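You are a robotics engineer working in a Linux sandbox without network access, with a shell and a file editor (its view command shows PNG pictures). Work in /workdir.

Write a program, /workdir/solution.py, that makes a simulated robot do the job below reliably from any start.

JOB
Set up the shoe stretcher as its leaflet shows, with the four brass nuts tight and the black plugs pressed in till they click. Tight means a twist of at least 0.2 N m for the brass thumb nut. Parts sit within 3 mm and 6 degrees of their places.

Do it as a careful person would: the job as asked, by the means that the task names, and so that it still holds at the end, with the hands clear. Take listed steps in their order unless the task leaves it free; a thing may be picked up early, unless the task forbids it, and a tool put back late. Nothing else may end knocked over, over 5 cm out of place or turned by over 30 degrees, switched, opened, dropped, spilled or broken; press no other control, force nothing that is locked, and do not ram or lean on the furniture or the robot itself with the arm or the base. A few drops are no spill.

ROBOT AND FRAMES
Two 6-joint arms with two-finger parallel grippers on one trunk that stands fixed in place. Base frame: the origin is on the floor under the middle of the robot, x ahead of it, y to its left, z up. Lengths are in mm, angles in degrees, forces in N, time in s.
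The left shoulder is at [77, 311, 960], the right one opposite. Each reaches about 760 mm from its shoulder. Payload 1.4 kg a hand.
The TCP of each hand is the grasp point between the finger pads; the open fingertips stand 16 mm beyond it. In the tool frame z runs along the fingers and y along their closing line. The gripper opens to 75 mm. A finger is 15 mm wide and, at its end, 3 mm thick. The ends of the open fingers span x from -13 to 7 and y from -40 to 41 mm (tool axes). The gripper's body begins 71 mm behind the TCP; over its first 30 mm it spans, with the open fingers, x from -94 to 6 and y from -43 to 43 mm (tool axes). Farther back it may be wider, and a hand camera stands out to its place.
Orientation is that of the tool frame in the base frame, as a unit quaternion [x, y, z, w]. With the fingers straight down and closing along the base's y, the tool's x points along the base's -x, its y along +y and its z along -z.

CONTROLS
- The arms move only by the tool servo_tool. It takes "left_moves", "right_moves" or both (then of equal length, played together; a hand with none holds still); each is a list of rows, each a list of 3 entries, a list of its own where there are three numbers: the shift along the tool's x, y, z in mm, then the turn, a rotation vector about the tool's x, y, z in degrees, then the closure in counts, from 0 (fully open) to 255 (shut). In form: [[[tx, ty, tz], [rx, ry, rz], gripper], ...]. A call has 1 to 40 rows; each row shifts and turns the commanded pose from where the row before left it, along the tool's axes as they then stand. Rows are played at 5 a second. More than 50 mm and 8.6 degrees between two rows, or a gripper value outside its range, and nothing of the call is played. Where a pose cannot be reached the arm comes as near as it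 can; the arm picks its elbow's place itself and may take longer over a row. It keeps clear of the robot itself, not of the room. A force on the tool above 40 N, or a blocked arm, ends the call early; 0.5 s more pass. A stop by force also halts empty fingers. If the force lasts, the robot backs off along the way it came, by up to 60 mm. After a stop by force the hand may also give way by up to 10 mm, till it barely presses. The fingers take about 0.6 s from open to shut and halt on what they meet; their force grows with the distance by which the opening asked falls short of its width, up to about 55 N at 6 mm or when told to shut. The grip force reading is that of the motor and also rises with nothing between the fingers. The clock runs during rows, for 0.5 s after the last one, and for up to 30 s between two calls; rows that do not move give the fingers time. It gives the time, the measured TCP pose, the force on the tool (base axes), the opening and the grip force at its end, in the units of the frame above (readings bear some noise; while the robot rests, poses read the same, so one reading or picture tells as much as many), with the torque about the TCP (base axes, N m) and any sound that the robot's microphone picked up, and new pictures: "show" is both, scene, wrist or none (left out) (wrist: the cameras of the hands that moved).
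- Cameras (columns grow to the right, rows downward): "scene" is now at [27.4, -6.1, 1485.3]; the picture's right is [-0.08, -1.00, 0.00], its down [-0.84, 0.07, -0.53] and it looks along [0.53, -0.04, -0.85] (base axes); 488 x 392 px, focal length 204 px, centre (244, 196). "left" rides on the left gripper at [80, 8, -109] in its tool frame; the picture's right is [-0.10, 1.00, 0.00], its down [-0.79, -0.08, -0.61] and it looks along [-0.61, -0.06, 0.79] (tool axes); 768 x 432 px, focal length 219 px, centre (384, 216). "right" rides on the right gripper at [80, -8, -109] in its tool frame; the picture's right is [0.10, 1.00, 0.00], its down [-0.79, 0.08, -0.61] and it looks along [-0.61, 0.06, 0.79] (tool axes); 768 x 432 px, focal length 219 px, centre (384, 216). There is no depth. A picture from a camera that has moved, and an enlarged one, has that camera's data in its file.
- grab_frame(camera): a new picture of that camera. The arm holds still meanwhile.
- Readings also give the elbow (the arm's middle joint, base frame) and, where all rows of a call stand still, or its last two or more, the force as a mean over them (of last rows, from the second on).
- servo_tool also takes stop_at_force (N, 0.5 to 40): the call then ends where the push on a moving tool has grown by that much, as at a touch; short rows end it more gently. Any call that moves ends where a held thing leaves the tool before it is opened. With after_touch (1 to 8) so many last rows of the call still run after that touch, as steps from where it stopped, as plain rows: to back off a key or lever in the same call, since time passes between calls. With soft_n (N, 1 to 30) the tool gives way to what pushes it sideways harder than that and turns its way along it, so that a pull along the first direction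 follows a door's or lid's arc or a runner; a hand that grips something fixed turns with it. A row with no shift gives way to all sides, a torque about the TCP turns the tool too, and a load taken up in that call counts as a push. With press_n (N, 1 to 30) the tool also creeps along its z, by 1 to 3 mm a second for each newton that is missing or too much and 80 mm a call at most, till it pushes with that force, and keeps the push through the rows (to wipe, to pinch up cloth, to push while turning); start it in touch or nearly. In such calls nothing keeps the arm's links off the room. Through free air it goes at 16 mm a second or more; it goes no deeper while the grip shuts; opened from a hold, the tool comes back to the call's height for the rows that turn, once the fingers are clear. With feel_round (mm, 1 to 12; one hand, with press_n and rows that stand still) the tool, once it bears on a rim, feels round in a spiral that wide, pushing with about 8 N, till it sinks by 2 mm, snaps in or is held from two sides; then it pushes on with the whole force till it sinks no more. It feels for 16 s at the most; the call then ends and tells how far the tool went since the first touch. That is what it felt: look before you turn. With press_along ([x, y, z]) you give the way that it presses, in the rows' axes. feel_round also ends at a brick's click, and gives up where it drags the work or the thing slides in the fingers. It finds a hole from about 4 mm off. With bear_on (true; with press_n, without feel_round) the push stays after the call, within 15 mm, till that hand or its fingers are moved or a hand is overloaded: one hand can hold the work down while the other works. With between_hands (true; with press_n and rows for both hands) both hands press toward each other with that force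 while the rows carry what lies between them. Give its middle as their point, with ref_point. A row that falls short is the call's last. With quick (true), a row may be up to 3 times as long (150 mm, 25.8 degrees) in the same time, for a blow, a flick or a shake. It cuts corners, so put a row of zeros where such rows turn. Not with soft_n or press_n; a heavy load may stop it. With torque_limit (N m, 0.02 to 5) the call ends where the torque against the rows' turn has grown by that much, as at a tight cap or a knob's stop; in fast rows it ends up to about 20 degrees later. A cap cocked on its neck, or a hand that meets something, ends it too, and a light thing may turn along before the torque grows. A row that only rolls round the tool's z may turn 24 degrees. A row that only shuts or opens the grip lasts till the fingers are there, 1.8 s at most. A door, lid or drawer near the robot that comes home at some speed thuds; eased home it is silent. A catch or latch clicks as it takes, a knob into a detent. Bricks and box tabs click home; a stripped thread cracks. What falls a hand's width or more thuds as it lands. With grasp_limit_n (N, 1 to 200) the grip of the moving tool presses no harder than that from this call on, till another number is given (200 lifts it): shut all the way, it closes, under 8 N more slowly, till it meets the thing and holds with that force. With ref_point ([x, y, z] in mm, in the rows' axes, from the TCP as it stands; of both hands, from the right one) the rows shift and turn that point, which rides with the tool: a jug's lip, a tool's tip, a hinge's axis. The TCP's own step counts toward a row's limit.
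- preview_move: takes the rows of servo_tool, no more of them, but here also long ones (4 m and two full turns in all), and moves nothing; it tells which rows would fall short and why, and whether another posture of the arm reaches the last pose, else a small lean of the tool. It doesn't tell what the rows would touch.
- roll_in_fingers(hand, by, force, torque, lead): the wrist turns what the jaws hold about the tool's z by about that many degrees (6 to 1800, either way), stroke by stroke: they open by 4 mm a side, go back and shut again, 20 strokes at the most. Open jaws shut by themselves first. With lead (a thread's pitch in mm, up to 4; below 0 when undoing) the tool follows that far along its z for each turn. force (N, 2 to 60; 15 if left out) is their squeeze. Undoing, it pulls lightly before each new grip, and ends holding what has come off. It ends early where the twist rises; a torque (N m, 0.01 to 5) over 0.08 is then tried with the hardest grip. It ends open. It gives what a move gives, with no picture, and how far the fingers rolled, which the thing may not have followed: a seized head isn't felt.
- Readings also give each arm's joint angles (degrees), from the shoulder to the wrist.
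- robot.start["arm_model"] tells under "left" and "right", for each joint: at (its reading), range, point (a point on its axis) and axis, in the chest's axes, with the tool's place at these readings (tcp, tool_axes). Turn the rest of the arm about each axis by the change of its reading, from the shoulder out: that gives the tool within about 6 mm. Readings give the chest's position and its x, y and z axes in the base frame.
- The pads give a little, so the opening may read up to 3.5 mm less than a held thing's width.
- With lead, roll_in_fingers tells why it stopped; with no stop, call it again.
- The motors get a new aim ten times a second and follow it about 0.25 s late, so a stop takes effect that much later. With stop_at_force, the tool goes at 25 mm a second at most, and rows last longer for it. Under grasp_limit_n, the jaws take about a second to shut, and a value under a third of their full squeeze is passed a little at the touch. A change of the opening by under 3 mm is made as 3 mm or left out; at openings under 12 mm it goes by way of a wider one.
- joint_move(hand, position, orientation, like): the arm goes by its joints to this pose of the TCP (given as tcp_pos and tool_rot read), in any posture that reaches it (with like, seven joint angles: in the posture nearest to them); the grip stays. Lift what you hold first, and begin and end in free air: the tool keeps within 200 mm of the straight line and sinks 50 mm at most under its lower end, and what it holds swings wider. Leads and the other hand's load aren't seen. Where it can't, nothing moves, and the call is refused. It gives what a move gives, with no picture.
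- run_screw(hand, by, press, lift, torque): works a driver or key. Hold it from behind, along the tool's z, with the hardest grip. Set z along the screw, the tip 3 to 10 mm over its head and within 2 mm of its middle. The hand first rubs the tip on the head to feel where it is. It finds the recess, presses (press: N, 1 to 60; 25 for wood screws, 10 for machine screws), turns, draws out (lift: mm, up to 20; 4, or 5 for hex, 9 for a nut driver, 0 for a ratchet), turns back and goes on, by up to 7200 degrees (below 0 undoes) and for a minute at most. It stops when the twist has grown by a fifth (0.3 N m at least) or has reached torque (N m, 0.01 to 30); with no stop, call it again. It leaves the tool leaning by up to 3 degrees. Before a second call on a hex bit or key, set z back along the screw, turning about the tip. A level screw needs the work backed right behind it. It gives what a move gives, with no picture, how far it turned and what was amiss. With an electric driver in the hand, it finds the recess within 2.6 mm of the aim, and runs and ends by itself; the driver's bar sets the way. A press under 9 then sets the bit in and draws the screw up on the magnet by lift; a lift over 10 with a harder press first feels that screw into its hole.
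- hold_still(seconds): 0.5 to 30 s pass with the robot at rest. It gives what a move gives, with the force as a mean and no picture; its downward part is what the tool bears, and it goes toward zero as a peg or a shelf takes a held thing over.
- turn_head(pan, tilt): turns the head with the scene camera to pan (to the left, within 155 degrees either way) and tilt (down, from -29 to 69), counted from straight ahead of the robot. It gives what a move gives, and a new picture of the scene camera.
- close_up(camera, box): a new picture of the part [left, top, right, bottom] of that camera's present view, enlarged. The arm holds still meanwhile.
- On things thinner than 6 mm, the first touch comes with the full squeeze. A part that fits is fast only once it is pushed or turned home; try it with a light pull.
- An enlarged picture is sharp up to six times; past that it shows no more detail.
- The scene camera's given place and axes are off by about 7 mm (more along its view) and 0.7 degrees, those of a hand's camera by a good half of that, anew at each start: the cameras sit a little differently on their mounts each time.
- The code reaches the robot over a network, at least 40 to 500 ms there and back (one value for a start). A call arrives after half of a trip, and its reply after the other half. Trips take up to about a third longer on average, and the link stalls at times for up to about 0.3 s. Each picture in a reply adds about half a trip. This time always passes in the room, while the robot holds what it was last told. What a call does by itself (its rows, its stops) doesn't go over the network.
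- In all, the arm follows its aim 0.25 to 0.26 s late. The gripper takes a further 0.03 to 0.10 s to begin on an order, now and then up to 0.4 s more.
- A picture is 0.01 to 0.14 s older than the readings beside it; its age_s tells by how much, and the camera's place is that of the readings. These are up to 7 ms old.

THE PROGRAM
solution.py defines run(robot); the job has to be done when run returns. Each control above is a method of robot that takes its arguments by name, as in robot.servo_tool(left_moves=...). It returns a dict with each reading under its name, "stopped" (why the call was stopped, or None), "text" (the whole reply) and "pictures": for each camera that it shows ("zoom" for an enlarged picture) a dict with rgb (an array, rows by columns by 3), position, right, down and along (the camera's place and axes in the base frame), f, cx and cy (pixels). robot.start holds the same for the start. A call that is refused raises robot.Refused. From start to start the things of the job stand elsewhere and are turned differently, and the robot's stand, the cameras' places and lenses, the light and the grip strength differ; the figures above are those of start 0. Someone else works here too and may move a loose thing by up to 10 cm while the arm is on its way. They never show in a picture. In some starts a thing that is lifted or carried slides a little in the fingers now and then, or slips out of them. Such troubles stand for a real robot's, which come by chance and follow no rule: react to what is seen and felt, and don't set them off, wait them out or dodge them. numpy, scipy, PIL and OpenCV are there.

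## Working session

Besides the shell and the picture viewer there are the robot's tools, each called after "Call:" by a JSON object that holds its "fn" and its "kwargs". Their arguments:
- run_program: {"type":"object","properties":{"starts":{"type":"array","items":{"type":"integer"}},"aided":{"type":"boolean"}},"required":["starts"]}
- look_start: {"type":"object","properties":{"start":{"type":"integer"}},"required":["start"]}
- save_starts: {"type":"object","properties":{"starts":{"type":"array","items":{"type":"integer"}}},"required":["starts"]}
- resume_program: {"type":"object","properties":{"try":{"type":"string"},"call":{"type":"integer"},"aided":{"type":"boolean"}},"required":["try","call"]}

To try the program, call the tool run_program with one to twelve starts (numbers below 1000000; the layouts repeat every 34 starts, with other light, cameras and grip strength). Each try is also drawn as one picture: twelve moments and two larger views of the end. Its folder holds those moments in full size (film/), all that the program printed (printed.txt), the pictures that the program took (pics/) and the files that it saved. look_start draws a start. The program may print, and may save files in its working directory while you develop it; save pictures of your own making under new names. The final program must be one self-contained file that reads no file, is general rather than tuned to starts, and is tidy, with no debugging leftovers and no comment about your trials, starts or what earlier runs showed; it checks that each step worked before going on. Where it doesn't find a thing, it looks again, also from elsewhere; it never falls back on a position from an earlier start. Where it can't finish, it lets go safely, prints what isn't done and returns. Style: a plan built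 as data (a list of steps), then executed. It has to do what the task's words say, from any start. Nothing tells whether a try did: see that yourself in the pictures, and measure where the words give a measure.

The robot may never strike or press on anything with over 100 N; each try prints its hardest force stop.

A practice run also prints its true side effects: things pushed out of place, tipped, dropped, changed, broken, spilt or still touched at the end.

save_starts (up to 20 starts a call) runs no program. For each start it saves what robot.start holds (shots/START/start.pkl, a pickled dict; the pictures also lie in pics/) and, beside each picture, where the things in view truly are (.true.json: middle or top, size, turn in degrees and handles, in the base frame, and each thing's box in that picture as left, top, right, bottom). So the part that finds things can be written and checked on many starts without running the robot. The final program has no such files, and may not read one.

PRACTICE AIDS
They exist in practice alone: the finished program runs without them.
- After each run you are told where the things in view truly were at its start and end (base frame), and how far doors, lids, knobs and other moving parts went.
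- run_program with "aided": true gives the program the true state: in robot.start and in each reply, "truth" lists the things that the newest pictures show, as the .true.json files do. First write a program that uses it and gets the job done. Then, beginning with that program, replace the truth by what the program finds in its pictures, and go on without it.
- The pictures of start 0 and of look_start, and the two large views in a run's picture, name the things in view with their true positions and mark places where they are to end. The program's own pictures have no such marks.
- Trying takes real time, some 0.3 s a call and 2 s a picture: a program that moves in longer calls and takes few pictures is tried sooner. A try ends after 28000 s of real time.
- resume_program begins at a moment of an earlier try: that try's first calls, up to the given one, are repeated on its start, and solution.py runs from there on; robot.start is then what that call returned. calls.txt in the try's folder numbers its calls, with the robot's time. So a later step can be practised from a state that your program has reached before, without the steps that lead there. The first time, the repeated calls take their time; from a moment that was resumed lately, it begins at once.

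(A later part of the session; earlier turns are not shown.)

```bash
cd /workdir && cat src/h_job.py src/z_plan.py
```

```text
# ---------------------------------------------------------------- looking

NOTHING = np.zeros((0, 3))
# Places of the hand over the plate (x, outward, z, inward heading, tilt) from which it is calibrated.
CALIBRATION_VIEWS = ((-120, 90, 170, 20, 15), (-40, 100, 130, 45, 25), (-60, 60, 130, 100, 15), (0, 160, 110, 80, 35),
                     (0, 90, 120, 0, 35), (-90, 40, 110, -40, 20), (-130, 70, 110, 0, -10), (-60, 120, 110, 0, 45))


def note(*words):
    pass


def widths_for(doubt):
    deviation = np.sqrt(doubt[:3, :3].trace() + 4 * doubt[3:, 3:].trace())
    return [width for width in (40, 28, 20, 14, 9, 6, 3) if width < 2.5 * deviation + 3] + [1.5, 1]


class Eyes:
    """Keeps the knowledge of the room and the arms' calibration up to date."""

    def __init__(self, robot):
        self.link = Link(robot)
        self.arms = list(self.link.arms.values())
        for arm in self.arms:
            arm.white = white_of(robot.start["pictures"][arm.name]["rgb"])
        self.room = self.head = None

    def travel(self, arm, q, held=NOTHING, without=None, rest=2):
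        """Takes the arm to joint angles q round everything known, with the other arm out of the way."""
        for other in self.arms:
            if other is not arm:
                self.park(other)
        if not within(q, 0):
            raise Trouble("the place is out of reach")
        if np.abs(q - arm.q).max() > 25:
            arm.bias, arm.misses = np.zeros(3), 0
        for leeway in (1, 1.5, 2):
            stopped = arm.send(arm.lead(plan_way(arm, self.room.relief(without), q, max(arm.gap, 1.), held)), rest=rest)
            if stopped:
                raise Trouble(stopped)
            miss = untwist(inv(links(arm.sign, q)[6]) @ arm.measured)
            if np.linalg.norm(miss[:3]) < 12 * leeway and np.linalg.norm(miss[3:]) < 2.5 * leeway:
                return
            note("travel missed", miss)
            arm.relax()
        raise Trouble("the arm did not get to its place")

    def park(self, arm):
        if np.abs(arm.q - PARKED).max() > 6:
            way = plan_way(arm, self.room.relief(), PARKED, max(arm.gap, 1.), NOTHING) if self.room else arm.swing_path(arm.q, PARKED)
            arm.send(arm.lead(way))

    def overview(self):
        for arm in self.arms:
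            self.park(arm)
        self.link.call("turn_head", pan=2, tilt=60)
        return View(self.link.overview(SEARCHED))

    def survey(self):
        view = self.overview()
        plate = find_plate(view)
        if plate is None:
            raise Trouble("the base plate was not found")
        self.head, plate = inv(plate), view.given @ plate
        robot = inv(shift(*plate[:2, 3], 757) @ turn("z", heading(plate)))
        for arm in self.arms:
            arm.calibration.base = robot
        self.room = Room(find_slab(view, self.head, robot), self.arms, table_plan(view, self.head))
        self.take_in(find_parts(view, self.head, ways_to_lie(SHAPES), *self.room.bounds()))
        self.room.survey()

    def resurvey(self):
        """Maps the unknown things on the table anew."""
        view = self.overview()
        self.room.plan = table_plan(view, self.head)
        self.room.survey()
        return view

    def missing(self):
        return [kind for kind in SHAPES if sum(part.kind == kind for part in self.room.parts) < STOCK[kind]]

    def take_in(self, found, least=SURE, most=99):
        """Adds newly found parts as far as the kit has them.

        Places where something new has turned up are trusted; those beyond reach, or looked at in vain, are doubted."""
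        def merit(part):
            far = ramp(self.room.remoteness(part), 750, 800)
            return (part.merit + .3 * any(np.linalg.norm(place - part.middle()[:2]) < 25 for place in newcomers) - .5 * far
                    - .55 * sum(np.linalg.norm((place - part.middle())[:2]) < 12 for place in self.room.denied))

        newcomers = self.room.newcomers() if self.room.upset else []
        supported, count = self.room.support(), len(self.room.parts)
        for part in sorted(found, key=merit, reverse=True):
            if merit(part) > least and part.kind in self.missing() and supported(part) and len(self.room.parts) < count + most:
                self.room.parts.append(part)

    def cover(self, arm, without=None):
        """What may stand in the way of the hand camera's view."""
        world = inv(arm.camera())
        return [(hand_shape(arm.gap + 1), inv(arm.calibration.camera())), (SLAB, world @ self.room.robot @ shift(3)),
                *((part.shape, world @ part.pose) for part in self.room.parts if part is not without)]

    def see_plate(self, arm, view, least=.3):
        calibration, guess = arm.calibration, inv(arm.camera())
        doubt = carried(calibration.camera_doubt(arm.q, arm.play), guess)
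        fit = track(view, PLATE, guess, doubt, self.cover(arm), widths_for(doubt))
        note("plate", fit.share, fit.holes, fit.length, untwist(inv(arm.tool()) @ inv(calibration.camera() @ fit.pose)))
        if fit.share > least and fit.length > 300 * least:
            calibration.learn(arm.q, arm.play, fit)
            return True
        return False

    def calibrate(self, side):
        arm = self.link.arms[side]
        calibration, good = arm.calibration, 0
        arm.set_grip(75)
        for x, y, z, yaw, tilt in CALIBRATION_VIEWS:
            poses = shift(x - np.arange(0, 200, 20.), -arm.sign * y, z) @ hand_pose(arm.sign * yaw, tilt)
            q = calibration.joints(poses)
            q = q[within(q, 8)]
            q = q[hand_room(arm, self.room.relief(), q, 75., NOTHING) == len(Relief.MARGINS)]
            if len(q):
                self.travel(arm, q[0], rest=4)
                view = arm.look()
                good += self.see_plate(arm, view, .5)
                tool = inv(calibration.camera())
                doubt = carried(calibration.doubt[18:24, 18:24], tool) + spread(.3, .3, .3, .1, .1, .1)
                fit = track(view, fingers_shape(arm.gap), tool, doubt, [(Shape([Solid(PALM)]), tool)], (8, 5, 3, 1.5, 1))
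                if fit.share > .5:
                    calibration.learn_fingers(fit)
        if good < 4:
            raise Trouble(f"the {arm.name} hand's camera could not be calibrated")

    def close_look(self, arm, part, margin):
        return arm.look(at(part.pose, part.shape.centre) + box((-1, 1), (-1, 1), (-.6, .6)) * (.75 * part.shape.radius + margin))

    def see_loose(self, arm, part, least=.78):
        """Refines a loose part's pose, and which way up it lies; tells whether the part is there."""
        view, camera, cover = self.close_look(arm, part, 16), arm.camera(), self.cover(arm, part)
        flat, tip, fit = settle(view, camera, part.kind, part.pose @ inv(part.tip), cover, (12, 8, 5, 3, 1.5, 1, 1), part.tip)
        (*place, yaw), level = spot(part.kind, flat), shift(z=rise(part.kind, flat))
        choices, rivals = [(flat, tip, fit)], []
        if part.kind == "plug" and fit.share > .1 and (fit.share < .8 or part.ambiguous):
            rivals = list(product(map(tipped, (0, 30, 68, 90)), range(0, 360, 30)))
        elif part.kind in self.room.upset:
            rivals = [(other, yaw) for other in (np.eye(4), *LIES[part.kind].tips) if other[2, 2] * tip[2, 2] < -.9]
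        for tip, yaw in rivals:
            guess = level @ resting(part.kind, *place, yaw)
            choices.append(settle(view, camera, part.kind, guess, cover, (7, 4, 2.5, 1.5, 1), tip))
        merits = [fit.share - lean(tip) / 2000 + .08 * (part.kind != "plug") * fit.length / part.shape.radius for _, tip, fit in choices]
        flat, tip, fit = choices[np.argmax(merits)]
        note("rival", np.array(merits[:2]) * 100)
        if rivals and part.kind == "plug":
            part.ambiguous = any(merit > max(merits) - .08 and (a @ b)[:3, 2] @ (flat @ tip)[:3, 2] < .5
                                 for merit, (a, b, _) in zip(merits, choices))
        note("loose", part.kind, fit.share, fit.holes, fit.length / part.shape.radius, float(lean(tip)), np.subtract(spot(part.kind, flat), spot(part.kind, part.pose @ inv(part.tip))))
        seen = fit.share + .15 * (fit.holes > .8) > least and fit.length > 2 * part.shape.radius
        if seen:
            part.pose, part.tip = flat @ tip, tip
        return seen

    def see_held(self, arm, part, grasp):
        """The tool's pose in the frame of the part that it holds, or None. A slide in the fingers must show clearly."""
        part.pose = arm.tool() @ inv(grasp)
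        view, mount, best = self.close_look(arm, part, 10), arm.calibration.camera(), None
        firm, slid = (carried(spread(*deviations), inv(grasp)) for deviations in ((1.5, .7, 1.5, 1.5, 2.5, 2), (6, 1, 6, 3, 12, 6)))
        for doubt, widths in ((firm, (2.5, 1.5, 1, 1)), (firm, widths_for(firm / 9)), (slid, widths_for(slid / 9))):
            fit = track(view, part.shape, inv(grasp @ mount), doubt, self.cover(arm, part), widths)
            note("held", part.kind, fit.share, fit.holes, untwist(inv(grasp) @ inv(mount @ fit.pose)))
            if best is None or fit.share > best.share + .06 and (fit.share > .92 or best.share < .42):
                best = fit
        # The polished wedge mirrors what is round it, which hides much of its outline.
        return inv(mount @ best.pose) if best.share > (.25 if part.kind == "wedge" else .42) else None

    def see_fitted(self, arm, part):
        """How far a part sits above where it was put; looks from elsewhere before it gives the part up."""
        doubt = spread(.5, .5, 3, 1, 1, .01) if part.kind in ("plug", "nut") else spread(1.2, 1.2, 3, 2, 2, 2)
        for again in (False, True):
            arm = again and self.look_over(part.middle()) or arm
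            view = self.close_look(arm, part, 16)
            for height in (1.5, 9, 17, 27, 35, 47):
                fit = track(view, part.shape, inv(arm.camera()) @ shift(z=height) @ part.pose, doubt, self.cover(arm, part),
                            (6, 4, 2.5, 1.5, 1))
                off = untwist(inv(part.pose) @ arm.camera() @ fit.pose)
                note("fitted", part.kind, fit.share, fit.holes, fit.length, off)
                if fit.share > (.45 if height < 2 else .65) and np.linalg.norm(off[:2]) < 5:
                    return off[2] - 1.5
        self.room.lose(part)
        raise Trouble(f"the {part.kind} is not on its seat")

    def look_over(self, point):
        """Brings a hand's camera high over a point, to a new place each time; gives the arm, or None if none gets there."""
        hands = hand_pose(np.arange(0, 360, 30.)[:, None], np.arange(-25, 56, 10.)).reshape(-1, 4, 4)
        relief, choices = self.room.relief(), []
        for arm, (spot_seen, added) in product(self.arms, (((0, -90, 220), 0), ((0, -150, 235), 2.5))):
            tools = shift(*(point - at(hands @ arm.calibration.mount, [spot_seen])[:, 0]).T) @ hands
            eyes = (tools @ arm.calibration.mount)[:, :3, 3]
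            robot = inv(self.room.robot)
            hidden = [SLAB.solids[0].hides(eye, at(robot, [point]), 20.)[0] for eye in at(robot, eyes)]
            cost = assess(arm, relief, tools, 58., 0)[0] + 8 * (1 - unit(eyes - point)[:, 2]) + 5. * np.array(hidden)
            choices.append((cost.min() + added + (np.abs(arm.q - PARKED).max() < 6) / 2, arm, tools[cost.argmin()]))
        cost, arm, tool = min(choices, key=lambda choice: choice[0])
        if not np.isfinite(cost):
            return None
        arm.shunned.append(tool)
        self.travel(arm, arm.calibration.joints(tool), rest=3)
        return arm

    def find_round(self, arm, point, kinds, *without):
        """The parts that a hand's camera finds round a point, on the table or on other things."""
        view = arm.look(point + box((-140, 140), (-140, 140), (0,)))
        return find_parts(view, arm.camera(), ways_to_lie(kinds, self.room.upset), point[:2] - 125, point[:2] + 125, self.cover(arm)[:2],
                          [part for part in self.room.parts if part not in without], self.room.support(*without))

    def find_again(self, part, fallen=False):
        """Looks for a part from high over the place where it was; tells whether it has moved."""
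        place, tip = part.middle(), part.tip
        arm = self.look_over(place)
        if fallen or not (arm and self.see_loose(arm, part)):
            found = self.find_round(arm, place, [part.kind], part) if arm else []
            note("round", [(round(float(x.merit), 2), round(float(lean(x.tip))), x.middle() - place) for x in found[:3]])
            if found:
                best = max(found, key=lambda other: other.merit - np.linalg.norm(other.middle() - place) / 400)
                part.pose, part.tip, part.ambiguous = best.pose, best.tip, best.ambiguous
            if not found or not self.see_loose(arm, part, .6):
                self.room.lose(part)
                raise Trouble(f"the {part.kind} is not seen where it was")
        if self.room.clutter[self.room.cells(part.middle())] > TABLE:
            self.resurvey()
        return np.linalg.norm(part.middle() - place) > 10 or lean(inv(tip) @ part.tip) > 1

    def scan(self, places):
        """Looks for missing parts round these places with the hands' cameras."""
        found = []
        for x, y in places:
            point, kinds = np.array([x, y, TABLE]), [kind for kind in self.missing() if kind in NEEDED]
            arm = kinds and self.look_over(point)
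            if arm:
                found += self.find_round(arm, point, kinds)
                self.take_in(found)
        self.room.survey()
        return found

    def scan_front(self):
        """Scans along the robot's front, where the head's camera does not see."""
        return self.scan(at(self.room.robot, box((200,), (0, -190, 190, -380, 380), (0,)))[:, :2])

    def search(self, kind=None):
        """Looks everywhere for missing parts; doubtful finds count only if they are of this kind and there is no other."""
        view = self.resurvey()
        places, self.room.lost = [place[:2] for place in self.room.lost], []
        found = find_parts(view, self.head, ways_to_lie(self.missing()), *self.room.bounds(), known=self.room.parts)
        self.take_in(found)
        self.room.survey()
        note("newcomers", *self.room.newcomers(), "lost", *places)
        found += self.scan(self.room.newcomers() + places) + self.scan_front() + self.scan(box((-80, 70), (-70, 70), (0,))[:, :2])
        self.take_in([part for part in found if part.kind == kind], SURE if self.room.loose(kind) else .85, 1)
        self.room.survey()
        if kind and not self.room.loose(kind):
            self.room.denied = []
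            raise Trouble(f"no {kind} was found")


# ---------------------------------------------------------------- the job

Step = namedtuple("Step", "title action arguments")
BOTH = (("left", 1), ("right", -1))


def both(action, kind, x, y, z, title):
    """The same step for the left and the right stretcher."""
    return [Step(f"{title} ({side} stretcher)", action, (kind.format(side), shift(x, sign * y, z))) for side, sign in BOTH]


def in_turn(*lists):
    return [step for steps in zip(*lists) for step in steps]


BLOCKS = [*both("slide_on", "instep block", INSTEP_POST, STRETCHER, 26, "fit the instep block"),
          *both("slide_on", "heel block", HEEL_POST, STRETCHER, 12, "fit the heel block")]
PLAN = [
    Step("find the plate and the parts", "survey", ()),
    *(Step(f"calibrate the {side} hand", "calibrate", (side,)) for side, _ in BOTH),
    Step("look for hidden parts", "scan_front", ()),
    Step("rake in what lies out of reach", "bring_in", ()),
    *both("slide_on", "heel riser", HEEL_POST, STRETCHER, 0, "fit the heel riser"),
    *both("slide_on", "wedge", INSTEP_POST, STRETCHER, 0, "fit the spreader wedge"),
    *both("slide_on", "{} inner toe", *INNER_PIN, 0, "fit the inner toe half"),
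    *both("slide_on", "{} outer toe", *OUTER_PIN, 0, "fit the outer toe half"),
    *(step for half, x, y in (("inner", 64.2, 39.7), ("outer", 56.3, 95)) for step in in_turn(
        both("plug_in", "plug", x, y, 26, f"stand a plug in the {half} toe half"),
        both("press_home", "plug", x, y, 26, f"press the {half} plug till it clicks"))),
    Step("move the nuts that the blocks would shut in", "make_room", ("nut", [step.arguments for step in BLOCKS])),
    *BLOCKS,
    *(step for post, x in (("instep", INSTEP_POST), ("heel", HEEL_POST)) for step in in_turn(
        both("slide_on", "nut", x, STRETCHER, 53.5, f"slip a nut over the {post} post"),
        both("tighten", "nut", x, STRETCHER, 46, f"tighten the {post} nut"))),
]


class Job(Hands):
    """Carries out steps, and gets the hands free again when one goes wrong."""

    ATTEMPTS = 12

    def attempt(self, title, action, *arguments):
        """Tells whether an action went through, and prints why if it did not."""
        try:
            action(*arguments)
            return True
        except (Trouble, self.link.robot.Refused, ValueError, LookupError, cv2.error) as trouble:
            print(f"{title}: {trouble}")
            note("TROUBLE", title, trouble, *[__import__("traceback").format_exc()] * (not isinstance(trouble, Trouble)))
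            return False

    def do(self, step):
        for _ in range(self.ATTEMPTS):
            self.aim = None
            if self.attempt(step.title, getattr(self, step.action), *step.arguments):
                return True
            self.recover()
            if self.hold:
                break
        return False

    def recover(self):
        """Notes the pose that has failed, lays down what is held and opens the fingers."""
        for lay_down in (self.set_down, self.set_down, self.set_down, self.put_back, self.put_back):
            hold = self.hold
            if hold and hold.arm.gap < .5 * hold.width:
                hold.part.pose, self.hold, self.aim = hold.pose(), None, None
                self.room.lose(hold.part)
            if self.aim:
                (arm, tool), self.aim = self.aim, None
                arm.shunned.append(tool)
            if self.hold and self.attempt(f"lay down the {hold.part.kind}", lay_down):
                self.aim = None
        for arm in self.arms:
            if arm.grip == 255 and not self.hold:
                arm.set_grip(arm.gap + 12)

    def withdraw(self):
        for arm in self.arms:
            self.attempt(f"park the {arm.name} arm", self.park, arm)


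def run(robot):
    job, steps = Job(robot), list(PLAN)
    while steps and job.do(steps[0]):
        steps.pop(0)
    job.withdraw()
    print("Not done: " + "; ".join(step.title for step in steps) if steps else "The shoe stretcher is set up.")
```

```bash
cd /workdir && sed -n 1,290p src/i_hands.py
```

```text
# ---------------------------------------------------------------- handling

# Readings of the twist on a nut (N m), which include up to 0.2 of the joints' friction: the aim, and the least.
FIRM, TIGHT = .58, .46
# The cost of a grasp above which it pays to move other parts out of its way.
AWKWARD = 19.


class Hold:
    """A part in a hand; grasp is the tool's pose in the part's frame."""

    def __init__(self, arm, part, grasp):
        self.arm, self.part, self.grasp, self.width = arm, part, grasp, arm.gap + 1
        self.taken, self.source = resting(part.kind, 0, 0, 0) @ grasp, arm.tool()

    def pose(self):
        return self.arm.tool() @ inv(self.grasp)

    def laying_grasp(self):
        """The grasp to lay the part down with: the hand leans as when it took it, if the part will then settle flat."""
        pose = self.taken @ inv(self.grasp)
        if lean(pose @ inv(RESTING[self.part.kind])) > (10 if self.part.kind == "plug" else 25):
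            return self.grasp
        sunk = max(TABLE - at(pose, self.part.shape.points)[:, 2].min(), 0)
        return inv(resting(self.part.kind, *spot(self.part.kind, pose))) @ shift(z=sunk) @ self.taken


class Hands(Eyes):
    """Picks parts up, sets them down and fits them; aim is the arm and tool pose being worked toward."""

    hold = aim = None

    def move(self, arm, tool, step=8., rest=2):
        stopped = arm.line(shift(*-arm.bias) @ tool, step, rest=rest)
        if stopped:
            raise Trouble(stopped)

    def follow(self, arm, tools, press=0., **options):
        path = arm.calibration.joints(shift(*-arm.bias) @ tools)
        return arm.send(arm.lead(path) + arm.yielding(path, tools[0, :3, 3], press * DOWN), **options)

    def sink(self, arm, tool, height, tolerance):
        """Comes straight down to a pose from this height, again until the miss (along, across the fingers, up) is small."""
        across = turn("z", heading(tool @ turn("z", 90)) - 90)[:3, :3]
        for tries in range(8):
            if tries or arm.tool()[2, 3] < tool[2, 3] + height - 6:
                self.move(arm, shift(z=height) @ tool, 12, 1)
            self.move(arm, tool, 6, 3)
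            miss = arm.tool()[:3, 3] - tool[:3, 3]
            note("sink", miss @ across, arm.bias)
            if 0 < miss[2] < 3.5 and arm.force[2] > 10:
                miss[2] = 0
            if tries and miss[2] > 3.5 and arm.force[2] > 7:
                raise Trouble("the fingers have come down on something")
            arm.correct(miss)
            if (np.abs(miss @ across) < np.multiply(tolerance, 1 + tries / 10)).all():
                return
        raise Trouble("the hand did not get to its place")

    def best_tool(self, arm, part, pose, grasp, width, seated=False):
        return [x[0, 0] for x in best_spin(arm, self.room.relief(part), part.kind, pose[None], grasp[None], width, seated)]

    def handiest(self, parts):
        return min(parts, key=lambda part: grip_costs(self.room, self.room.relief(part), part).min())

    def choose(self, kind, seat):
        """The loose part of this kind that is easiest to bring to the seat."""
        if self.room.lost or not self.room.loose(kind):
            self.search(kind)
        parts = self.room.loose(kind)
        if len(parts) == 1:
            return parts[0]
        return min(parts, key=lambda part: Route(self.room, self.room.relief(part), part, seat).cost
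                   + np.linalg.norm(part.middle() - seat[:3, 3]) / 200)

    def approach(self, part, goal):
        """Brings a hand over the part and looks at it there; gives the route that it is to take, or a drag."""
        looked = None
        for looks in range(9):
            reluctance = [0 if looked in (None, arm) else 2.5 * looks for arm in self.arms]
            move = best_move(self.room, self.room.relief(part), part, goal, reluctance)
            note("route", part.kind, move.arm.name, move.cost, getattr(move, "way", None), getattr(move, "firm", None))
            if move.cost > AWKWARD and goal.ndim == 2 and looks < 5 and self.clear_round(part, goal, move.cost):
                looked = None
            elif not np.isfinite(move.cost):
                if not self.find_again(part) and looks:
                    self.resurvey()
                    raise Trouble(f"no way to grip the {part.kind} was found")
            elif looked is move.arm:
                self.aim = move.arm, move.tool
                return move
            else:
                looked = move.arm if self.inspect(part, move) else None
        raise Trouble(f"no hand settled on the {part.kind}")

    def inspect(self, part, move):
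        """Looks at a part with the hand that is to take it; tells whether that has settled where it lies."""
        arm, tool = self.aim = move.arm, move.tool
        arm.set_grip(max(move.gap, 25))
        heights = np.arange(HOVER + 90 * ramp(-tool[2, 0], .3, .82), 19, -10)
        back = unit((arm.shoulder() - part.middle()) * (1, 1, 0)) * 30 * ramp(arm.calibration.joints(tool)[2], 65, 35)
        q = arm.calibration.joints(shift(*back[:2], heights) @ tool)
        q = q[hand_room(arm, self.room.relief(), q, arm.gap, NOTHING) > 0]
        if len(q):
            self.travel(arm, q[0], rest=3)
        if not len(q) or not self.see_loose(arm, part):
            return not self.find_again(part)
        if part.ambiguous:
            self.find_again(part)
            part.ambiguous = False
            return False
        return True

    def clear_round(self, part, seat, cost):
        """Moves one of the loose parts that keep the hands from a part; tells whether there was one."""
        others = in_the_way(self.room, part, seat, cost)
        note("in the way", [other.kind for other in others])
        if others:
            self.move_aside(self.handiest(others), [zone(part.middle(), 190)])
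        return bool(others)

    def move_aside(self, part, more):
        """Lays a loose part in a place that leaves room for these things (shape, pose)."""
        stops = self.room.stops(self.room.relief(part, more=more), part.kind)
        for _ in range(6 if len(stops) else 0):
            move = self.approach(part, stops)
            if not isinstance(move, Drag):
                self.pick(part, move)
                return self.set_down(move.stops, move.rest)
            self.drag(part, move)
        raise Trouble(f"the {part.kind} could not be moved aside")

    def drag(self, part, drag):
        arm, tool = drag.arm, drag.tool
        arm.set_grip(0, rest=5)
        self.travel(arm, arm.calibration.joints(shift(z=25) @ tool), rest=1)
        self.sink(arm, shift(z=7) @ tool, 18, (1.6, 1.6, 2.5))
        self.move(arm, shift(z=-2) @ tool, 4)
        start = arm.tool()
        note("drag from", start[:3, 3] - tool[:3, 3], arm.force)
        steps = np.linspace(0, 1, int(np.linalg.norm(drag.way) / 4))[:, None]
        path = arm.calibration.joints(shift(*(steps * drag.way).T) @ start)
        points = at(start, (0, 0, 16)) + steps * drag.way
        force = 3.5 * DOWN + 1.5 * unit(drag.way)
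        arm.send(arm.lead(path) + [arm.yielding(q, point, force) for q, point in zip(path, points)])
        note("dragged", arm.tool()[:3, 3] - start[:3, 3], arm.force)
        part.pose, part.ambiguous = shift(*(arm.tool() - start)[:2, 3]) @ part.pose, part.kind == "plug"
        self.move(arm, shift(z=30) @ arm.tool(), 6)

    def pick(self, part, route):
        arm, tool, gap, small = route.arm, route.tool, route.gap, part.kind in ("plug", "nut")
        depth = at(part.pose, part.shape.points)[:, 2].max() - at(tool, (0, 0, 16))[2] + 9
        if abs(arm.gap - gap) > 1.5:
            arm.set_grip(gap)
        self.travel(arm, arm.calibration.joints(shift(z=max(HOVER, depth + 15)) @ tool), rest=1)
        self.sink(arm, shift(z=depth) @ tool, 18, (3, (gap - route.width) / 4, 3))
        self.sink(arm, tool, depth, (1.8, 1.3, 1.5) if small else (4, 3, 2))
        grasp = route.grasp @ twist(untwist(inv(tool) @ arm.tool()) * (1, 0, 1, 0, 1, 0))
        arm.set_grip(0, rest=10, grasp_limit_n=6)
        note("touched", arm.gap)
        arm.set_grip(0, rest=6, grasp_limit_n=200)
        note("gripped", arm.gap, route.width)
        if arm.gap < .6 * min(route.width, GRASPS[part.kind].width.min()) - 2:
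            self.let_go(arm, gap)
            raise Trouble(f"the {part.kind} was missed")
        self.hold, part.tip = Hold(arm, part, grasp), np.eye(4)
        self.move(arm, shift(z=25) @ arm.tool(), rest=3)

    def check_hold(self, seat):
        """Measures how the part lies in the hand, from higher up if need be; tells whether it is seen there."""
        hold = self.hold
        seen = self.see_held(hold.arm, hold.part, hold.grasp)
        if seen is None:
            self.carry(shift(z=catches(hold.part.kind, seat)[0] + 60) @ hold.pose())
            seen = self.see_held(hold.arm, hold.part, hold.grasp)
        if seen is not None:
            hold.grasp = seen
        return seen is not None

    def fetch(self, part, seat):
        """Gets a part into a hand so that it can be fitted; gives the seat as turned for that hand, and the opening there."""
        for _ in range(8):
            route = self.approach(part, seat)
            if isinstance(route, Drag):
                self.drag(part, route)
                continue
            self.pick(part, route)
            hold = self.hold
            if self.check_hold(seat):
                cost, tool, gap = self.best_tool(hold.arm, part, shift(z=2) @ seat, hold.grasp, hold.width, True)
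                note("fit cost", cost)
                if route.firm and cost < route.rest.min(initial=np.inf) + 3:
                    return shift(*seat[:3, 3]) @ turn("z", heading(tool @ inv(hold.grasp))), gap
            self.set_down(route.stops, route.rest)
        raise Trouble(f"the {part.kind} could not be held the right way")

    def bring_in(self):
        """Rakes the parts that lie beyond the hands' reach near enough to be gripped."""
        if self.room.lost:
            self.search()
        for part in sorted(self.room.loose(*NEEDED), key=self.room.remoteness):
            if self.room.remoteness(part) > REACH:
                self.find_again(part)
            for _ in range(10 if self.room.remoteness(part) > REACH else 0):
                rake = self.room.remoteness(part) > NEAR and best_rake(self.room, part)
                if not rake:
                    break
                if rake.met:
                    places = part.middle() + rake.way, *at(rake.path[::6], [(-70, 0, 0)])[:, 0]
                    self.move_aside(self.handiest(rake.met), [zone(place, 130) for place in places])
                else:
                    self.rake(part, rake)

    def rake(self, part, planned):
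        """Takes the toe half, and sweeps the part in with it if the hold allows that."""
        route = self.approach(planned.toe, planned.path[0])
        if isinstance(route, Drag):
            return self.drag(planned.toe, route)
        self.pick(planned.toe, route)
        seen = self.check_hold(planned.path[0])
        rake = Rake(self.room, part, planned.toe, self.hold.grasp)
        note("rake", seen, rake.cost, planned.cost, rake.way, [other.kind for other in rake.met])
        if not (seen and rake.arm is route.arm and rake.cost < planned.cost + 8 and not rake.met):
            return self.set_down(route.stops, route.rest)
        tools = rake.path @ self.hold.grasp
        self.carry(shift(z=HOVER) @ rake.path[0])
        self.sink(rake.arm, tools[0], HOVER, (5, 3, 3))
        self.follow(rake.arm, tools[1:])
        note("raked", rake.arm.tool()[:3, 3] - tools[-1, :3, 3], rake.arm.force)
        part.pose, part.ambiguous = shift(*rake.way) @ part.pose, part.kind == "plug"
        self.move(rake.arm, shift(*-8 * unit(rake.way)[:2], HOVER) @ rake.arm.tool(), 5)
        self.set_down(more=[zone(part.middle(), 90)])
        self.find_again(part)

    def make_room(self, kind, coming):
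        """Moves the loose parts of a kind that the coming ones (kind, seat) would shut in."""
        if self.room.lost:
            self.search(kind)
        more = [(SHAPES[other], seat) for other, seat in coming]
        for part in self.room.loose(kind):
            now, later = (grip_costs(self.room, self.room.relief(part, more=things), part).min() for things in ((), more))
            if later > now + 3:
                self.move_aside(part, more)

    def carry(self, pose):
        hold = self.hold
        q = hold.arm.calibration.joints(pose @ hold.grasp)
        self.travel(hold.arm, q, at(inv(hold.grasp), SURFACES[hold.part.kind]), hold.part, rest=3)

    def let_go(self, arm, gap):
        arm.set_grip(gap)
        self.hold = None
        self.move(arm, shift(z=HOVER) @ arm.tool(), 6)

    def set_down(self, stops=(), rest=0., more=()):
        """Lays the held part at the stop from which the rest of its way is cheapest, or else anywhere clear of more things."""
        arm, part, relief = self.hold.arm, self.hold.part, self.room.relief(self.hold.part)
        if not len(stops):
            stops = self.room.stops(self.room.relief(part, more=more), part.kind)
            rest = np.minimum(stop_costs(self.room, relief, part.kind, stops), AWKWARD)
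        grasp = self.hold.laying_grasp()
        cost, tools, gaps = (x[:, 0] for x in best_spin(arm, relief, part.kind, shift(z=3) @ stops, grasp[None], self.hold.width))
        k = (cost + rest + np.linalg.norm(tools[:, :2, 3] - arm.tool()[:2, 3], axis=1) / 1000).argmin()
        note("set down", cost[k], (cost + rest)[k], np.array(spot(part.kind, stops[k])))
        if not np.isfinite(cost[k]):
            return self.tip_off()
        self.aim = arm, tools[k]
        self.carry(shift(z=HOVER) @ tools[k] @ inv(self.hold.grasp))
        self.move(arm, shift(z=-5) @ tools[k], 5)
        note("laid", untwist(inv(tools[k]) @ arm.tool()), arm.force)
        part.pose = resting(part.kind, *spot(part.kind, arm.tool() @ inv(grasp)))
        arm.send([arm.q], rest=1)
        self.let_go(arm, gaps[k])

    def put_back(self):
        """Lays the held part down where it was taken."""
        hold = self.hold
        self.carry(shift(z=HOVER) @ hold.source @ inv(hold.grasp))
        self.move(hold.arm, hold.source, 5)
        self.let_go(hold.arm, hold.width + 10)
        self.room.lose(hold.part)

    def tip_off(self):
        """Lets go of a part that cannot be laid flat, low over the table and leaning toward its proper side."""
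        hold, arm, part, relief = self.hold, self.hold.arm, self.hold.part, self.room.relief(self.hold.part)
        costs, heights = releases(arm, part.kind, hold.grasp, hold.width)
        best = np.argsort(costs)[:40:2]
        spots = np.array([shift(x, y, TABLE) @ turn("z", np.arange(0, 360, 20.))
```

```bash
cd /workdir && sed -n 290,545p src/i_hands.py; cat dev/wrap.py
```

```text
        spots = np.array([shift(x, y, TABLE) @ turn("z", np.arange(0, 360, 20.))
                          for x, y in self.room.free_spots(relief, 30, 10)]).reshape(-1, 1, 4, 4)
        poses = spots @ shift(z=heights[best]) @ leaning(part.kind, DOWNS[best])
        cost = assess(arm, relief, poses @ hold.grasp, hold.width)[0]
        cost += costs[best] + ROOM_COST[relief.room(at(poses, SURFACES[part.kind]), 0, 0)] + np.arange(len(spots))[:, None] / 60
        if not np.isfinite(cost).any():
            raise Trouble(f"there is no place to lay the {part.kind}")
        k = np.unravel_index(cost.argmin(), cost.shape)
        note("tip off", cost[k], DOWNS[best[k[1]]], heights[best[k[1]]], float(LIES[part.kind].turns[best[k[1]]]), DOWNS[best[k[1]]] @ hold.grasp[:3, :3])
        self.aim = arm, poses[k] @ hold.grasp
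        self.carry(shift(z=HOVER) @ poses[k])
        self.move(arm, shift(z=-5) @ poses[k] @ hold.grasp, 5)
        part.pose, self.hold = hold.pose(), None
        self.room.upset.add(part.kind)
        for more in (8, 20):
            arm.set_grip(hold.width + more, rest=6)
        self.move(arm, shift(z=15) @ arm.tool() @ shift(z=-45), 4)
        self.find_again(part, fallen=True)

    def push(self, arm, point, forces, rest=3):
        """Presses down with these forces in turn at a point of the hand; the reason if the robot stopped.

        Far out the push leans away from the wrist, which is too soft to bear it otherwise."""
        lever = point - arm.calibration.frames(arm.q)[3][:3, 3]
        slope = lever[:2] / -lever[2]
        way = np.r_[unit(slope) * np.clip(np.linalg.norm(slope) - .16, 0, .3), -1]
        return arm.send([arm.q + arm.yielding(arm.q, point, force * way) for force in forces], rest=rest)

    def shake(self, pose, strength):
        """Bears down on the held part while rocking it sideways and about its upright axis."""
        arm, place = self.hold.arm, self.hold.pose()[:3, 3]
        phase = np.linspace(0, 4 * np.pi, 33)[1:]
        sideways = (3.5 + strength) * np.sin(phase)[:, None] * np.where(phase[:, None] <= 2 * np.pi, (1, 0, 0), (0, 1, 0))
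        poses = shift(*place) @ turn("z", (1 + .8 * strength) * np.sin(1.5 * phase)) @ frame(pose[:3, :3], (0, 0, 0))
        path = arm.calibration.joints(poses @ self.hold.grasp)
        leads = [arm.yielding(q, place, force + (3 + strength) * DOWN) for q, force in zip(path, sideways)]
        stopped = arm.send(arm.lead(path) + leads, rest=1)
        if stopped:
            raise Trouble(stopped)

    def look_again(self):
        """Measures anew where the hand is and how the part lies in it."""
        hold = self.hold
        self.see_plate(hold.arm, hold.arm.look())
        seen = self.see_held(hold.arm, hold.part, hold.grasp)
        if seen is None:
            raise Trouble(f"the {hold.part.kind} is not seen in the hand")
        hold.grasp = seen

    def thread_on(self, seat):
        """Lowers the held part until it has caught its first pin or hole."""
        hold, arm, top, hunt = self.hold, self.hold.arm, catches(self.hold.part.kind, seat)[0], Hunt()
        self.aim = arm, seat @ hold.grasp
        self.carry(shift(z=top + 20) @ seat)
        for tries in range(30):
            aim = shift(*hunt.aim()) @ seat
            if tries % 5 == 0:
                self.look_again()
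                if not np.isfinite(assess(arm, self.room.relief(hold.part), (shift(z=8) @ seat @ hold.grasp)[None], hold.width - 4, top + 8)[0][0]):
                    raise Trouble(f"the {hold.part.kind} has turned in the fingers")
                self.move(arm, shift(z=top + 16) @ aim @ hold.grasp, 12, 1)
            self.move(arm, shift(z=top - 5.5) @ aim @ hold.grasp, 5)
            miss = hold.pose()[:3, 3] - aim[:3, 3]
            note("peck", miss - (0, 0, top), hunt.aim(), arm.bias, untwist(inv(aim) @ hold.pose())[3:], arm.force)
            if miss[2] < top - 2.6 - ramp(np.linalg.norm(miss[:2]), 1.5, 3.5):
                return
            hunt.missed(miss[:2] + hunt.aim())
            arm.correct(miss * (1, 1, 0))
            self.move(arm, shift(*hunt.aim(), top + 16) @ seat @ hold.grasp, 12, 3 if tries % 5 == 4 else 1)
        raise Trouble(f"the {hold.part.kind} did not catch")

    def work_down(self, seat, pitched):
        """Slides a part that has caught down its pins, shaking it where it sticks; gives the height left, if it is on them."""
        def height():
            return hold.pose()[2, 3] - seat[2, 3]

        hold, stuck = self.hold, 0
        while height() > 2.6 and stuck < 4:
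            before = height()
            level = max([level for level in catches(hold.part.kind, seat) if level < before + 2.2] + [3])
            pose = pitched if level > 3 else seat
            if stuck:
                self.shake(pose, stuck)
            else:
                self.move(hold.arm, shift(z=level - 5.5) @ pose @ hold.grasp, 5)
            note("down", stuck, level, untwist(inv(seat) @ hold.pose()), hold.arm.force)
            if np.linalg.norm((hold.pose() - seat)[:2, 3]) > 5.5:
                return np.inf
            stuck = 0 if height() < level - 2.2 or height() < before - 2.5 and stuck else stuck + 1
        return height()

    def slide_on(self, kind, seat):
        """Fits a part over its pins."""
        part = self.choose(kind, seat)
        seat, gap = self.fetch(part, seat)
        arm, pitched = self.hold.arm, seat @ turn("y", -3.5 * ("toe" in kind))
        for _ in range(4):
            self.thread_on(pitched)
            if self.work_down(seat, pitched) < 4:
                part.pose, part.fitted, grasp = seat, True, self.hold.grasp
                self.let_go(arm, gap)
                height = self.see_fitted(arm, part)
                if height < 4:
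                    return
                part.pose, part.fitted = shift(z=height) @ seat, False
                self.travel(arm, arm.calibration.joints(shift(z=HOVER) @ part.pose @ grasp))
                self.sink(arm, part.pose @ grasp, HOVER, (3, 2, 2))
                arm.set_grip(0, rest=6)
                self.hold = Hold(arm, part, grasp)
            self.move(arm, shift(z=catches(kind, seat)[0] + 20 + (seat - self.hold.pose())[2, 3]) @ arm.tool())
        raise Trouble(f"the {kind} sticks on its pins")

    def touch_pose(self, point, without=None):
        """The arm and the tool's pose that best set the shut fingertips on a point."""
        tools, relief, choices = tips_on(point, range(-15, 50, 5)), self.room.relief(without), []
        for arm in self.arms:
            for cost, tool, q in zip(assess(arm, relief, tools, 0.)[0], tools, arm.calibration.joints(tools)):
                if np.isfinite(cost):
                    choices.append((cost + 3 * np.linalg.norm(arm.yielding(q, point, DOWN)[3:]), arm, tool))
        if not choices:
            raise Trouble("no hand can get there")
        return min(choices, key=lambda choice: choice[0])[1:]

    def plug_in(self, kind, seat):
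        """Stands a plug in its hole."""
        part = self.choose(kind, seat)
        seat, gap = self.fetch(part, seat)
        arm = self.hold.arm
        self.link.heard.clear()
        self.thread_on(seat)
        self.move(arm, shift(z=-1) @ seat @ self.hold.grasp, 5)
        note("in", untwist(inv(seat) @ self.hold.pose()), arm.force)
        part.pose, part.fitted = shift(z=2) @ seat, True
        self.let_go(arm, gap)
        self.see_fitted(arm, part)

    def clicked(self):
        return any("snap" in sound or "click" in sound for sound in self.link.heard)

    def press_home(self, kind, seat):
        """Presses a plug that stands in its hole until it clicks."""
        part = self.room.fitted(kind, seat)
        if self.clicked():
            return
        arm, tool = self.aim = self.touch_pose(at(part.pose, (0, 0, 13)), part)
        self.travel(arm, arm.calibration.joints(shift(z=30) @ tool), rest=3)
        self.see_plate(arm, arm.look())
        fit = track(self.close_look(arm, part, 10), part.shape, inv(arm.camera()) @ part.pose, spread(1.5, 1.5, .7, 1, 1, .01),
                    self.cover(arm, part)[:1], (4, 2.5, 1.5, 1))
        off = (arm.camera() @ fit.pose)[:3, 3] - part.pose[:3, 3]
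        note("standing", fit.share, off)
        tool, top = shift(*off[:2]) @ tool, at(part.pose, (0, 0, 13))
        arm.set_grip(0, rest=5)
        self.sink(arm, shift(z=4) @ tool, 14, (1.8, 1.3, 2.5))
        self.move(arm, shift(z=-2) @ tool, 4)
        for force in (8, 13, 17, 20, 23, 26):
            stopped = self.push(arm, top, (force - 3, force))
            note("push", force, arm.tool()[:3, 3] - tool[:3, 3], arm.force)
            slid_off = tool[2, 3] - arm.tool()[2, 3] > 3.5 + force / 2
            if self.clicked() or stopped or slid_off:
                break
        self.push(arm, top, np.multiply((.6, .3, 0), max(arm.force[2], 0)), 0)
        self.move(arm, shift(z=30) @ tool)
        if not self.clicked():
            raise Trouble("the plug did not click")
        part.pose = shift(z=-2) @ part.pose

    def longest_stroke(self, part, seat):
        """The arm and the tool's poses for the longest clockwise turn of a nut."""
        relief, choices = self.room.relief(part), []
        for arm in self.arms:
            yaws = arm.bearing(seat[:3, 3]) + np.arange(120, -121, -7.5)
            for tilt in (0, 8, 14, 20, 26, 32, 38):
                hand = hand_pose(0, tilt)
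                grasp = shift(-at(hand, BITE)[0], 0, 5.5 - at(hand, [(-5, 0, 16), (6.5, 0, 16)])[:, 2].min()) @ hand
                tools = seat @ turn("z", yaws) @ grasp
                cost = assess(arm, relief, tools, 27., 30)[0]
                for run, in ndimage.find_objects(ndimage.label(cost < 2)[0]):
                    choices.append((len(cost[run]) - tilt / 4 - cost[run].sum() / 2, arm, tools[run]))
        _, arm, tools = max(choices, key=lambda choice: choice[0], default=(0, None, ()))
        if len(tools) < 7:
            raise Trouble("no hand can turn the nut")
        return arm, tools

    def grip_nut(self, arm, force):
        arm.set_grip(0, rest=6, grasp_limit_n=force)
        if not 22 < arm.gap < 29:
            raise Trouble("the nut is not between the fingers")

    def run_down(self, arm, tools):
        """One stroke on a nut, and the way back; tells whether the nut has met resistance."""
        self.grip_nut(arm, 35)
        stopped = self.follow(arm, tools[1:], 2., torque_limit=.25)
        resists = arm.torque[2] > .35 or bool(stopped)
        note("stroke", stopped, arm.torque[2], arm.gap)
        arm.set_grip(38, rest=3)
        reached = np.abs(wrap(heading(tools) - heading(arm.tool()))).argmin()
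        stopped = self.follow(arm, tools[reached::-1])
        if stopped:
            raise Trouble(stopped)
        note("back", arm.tool()[:3, 3] - tools[0, :3, 3], arm.bias)
        arm.correct(arm.tool()[:3, 3] - tools[0, :3, 3])
        return resists

    def wind_up(self, arm, tools):
        """Turns a nut on in small steps with the hardest grip; gives the highest twist that the motors read."""
        self.grip_nut(arm, 200)
        most = 0
        for tool in [tool @ twist(untwist(inv(tool) @ following) * part)
                     for tool, following in zip(tools[:6], tools[1:]) for part in (.5, 1)]:
            if self.follow(arm, tool[None]):
                raise Trouble("the arm stopped while tightening")
            most = max(most, arm.torque[2])
            note("wind", arm.torque[2])
            if most > FIRM:
                break
        arm.set_grip(38, rest=3)
        return most

    def tighten(self, kind, seat):
        """Screws a nut down its post until it is tight."""
        part = self.room.fitted(kind, seat)
        arm, tools = self.longest_stroke(part, seat)
        self.aim = arm, tools[0]
        note("strokes", arm.name, len(tools), lean(tools[0]))
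        arm.set_grip(40)
        self.travel(arm, arm.calibration.joints(shift(z=30) @ tools[0]), rest=3)
        self.see_plate(arm, arm.look())
        self.sink(arm, tools[0], 30, (2.5, 2.5, 2))
        for _ in range(int(4000 / (7.5 * len(tools))) + 2):
            if self.run_down(arm, tools):
                most = self.wind_up(arm, tools)
                if most > TIGHT:
                    break
                self.follow(arm, tools[6::-1])
        else:
            raise Trouble("the nut does not get tight")
        self.let_go(arm, 40)
        part.pose = seat
        if self.see_fitted(arm, part) > 4:
            raise Trouble("the nut is tight but not down")


class Hunt:
    """Where a pin or hole may be, given the places where a part has missed it."""

    PLACES = np.stack(np.meshgrid(*[np.arange(-5, 5.1, .5)] * 2, indexing="ij"), -1)

    def __init__(self):
        self.chance = (1 + (self.PLACES ** 2).sum(-1) / 3) ** -2.5

    def missed(self, place):
        self.chance *= 1 - .8 * ramp(np.linalg.norm(self.PLACES - place, axis=-1), 1.8, .6)

    def aim(self):
        return self.PLACES.reshape(-1, 2)[ndimage.gaussian_filter(self.chance, 2).argmax()]
"""wraps lines over 120 columns at the shallowest sensible place"""
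import ast,io,re,tokenize,textwrap
W=120
def toks(src): return [t for t in tokenize.generate_tokens(io.StringIO(src).readline)]
def once(src,skip):
    lines=src.split("\n"); T=toks(src)
    row=next((i for i,l in enumerate(lines) if len(l)>W and l not in skip),None)
    if row is None: return None
    L=lines[row]; ind=len(L)-len(L.lstrip())
    if L.lstrip().startswith("#"):
        lines[row:row+1]=textwrap.wrap(L.lstrip()[2:],W,initial_indent=" "*ind+"# ",subsequent_indent=" "*ind+"# "); return "\n".join(lines)
    stack=[]; c=[]; prev=None; first=None; fs=0
    for t in T:
        r=t.start[0]-1
        if r>row: break
        if tokenize.tok_name[t.type]=="FSTRING_START": fs+=1
        if r==row and prev is not None and prev.end[0]-1==row and t.string.strip() and not fs:
            kind=None
            if prev.string=="," and t.string not in ")]}": kind=1 if stack else 1.2
            if t.string=="for" and stack: kind=0
            if t.string in("if","else") and first is not t: kind=.5
            if t.string in("and","or"): kind=.7
            if t.string in("+","-","&","|") and L[t.end[1]:t.end[1]+1]==" ": kind=1.6
            if t.string in("*","@","/") and L[t.end[1]:t.end[1]+1]==" ": kind=2.6
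            if kind is not None: c.append((t.start[1],kind,list(stack)))
        if tokenize.tok_name[t.type]=="FSTRING_END": fs-=1
        if t.type==tokenize.OP and not fs:
            if t.string in "([{": stack.append(t.start)
            elif t.string in ")]}": stack.pop()
        if t.string.strip(): prev=t
    best=None
    for col,kind,st in c:
        head,tail=L[:col].rstrip(),L[col:]
        if st:
            pad=st[-1][1]+1
            if not lines[st[-1][0]-1][pad:].strip(): pad=ind
            new=[head," "*pad+tail]
        else:
            m=re.match(r"\s*(return |yield (?:from )?|if |elif |while |[^=(]+? [-+*&|]?= )",L)
            if not m or col<=m.end(): continue
            colon=L.endswith(":")
            if colon!=bool(re.match(r"\s*(if|elif|while) ",L)): continue
            if sum(L.count(x) for x in "([{")!=sum(L.count(x) for x in ")]}"): continue
            pad=m.end()+1+(4 if colon and m.end()+1==ind+4 else 0)
            new=[L[:m.end()]+"("+head[m.end():]," "*pad+(tail[:-1]+"):" if colon else tail+")")]
        if len(new[0])>W or len(new[0].strip())<20: continue
        score=(len(st) if st else 1.)*2+kind+abs(len(new[0])-len(new[1]))/80+(20 if len(new[1])>W else 0)+(2 if len(new[1].strip())<10 else 0)
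        if best is None or score<best[0]:
            trial="\n".join(lines[:row]+new+lines[row+1:])
            try:
                if ast.dump(ast.parse(trial))==ast.dump(ast.parse(src)): best=(score,trial)
            except SyntaxError: pass
    if best is None: skip.add(L); print("cannot wrap:",L); return src
    return best[1]
def wrap(src):
    skip=set()
    while True:
        n=once(src,skip)
        if n is None: return src
        src=n
```

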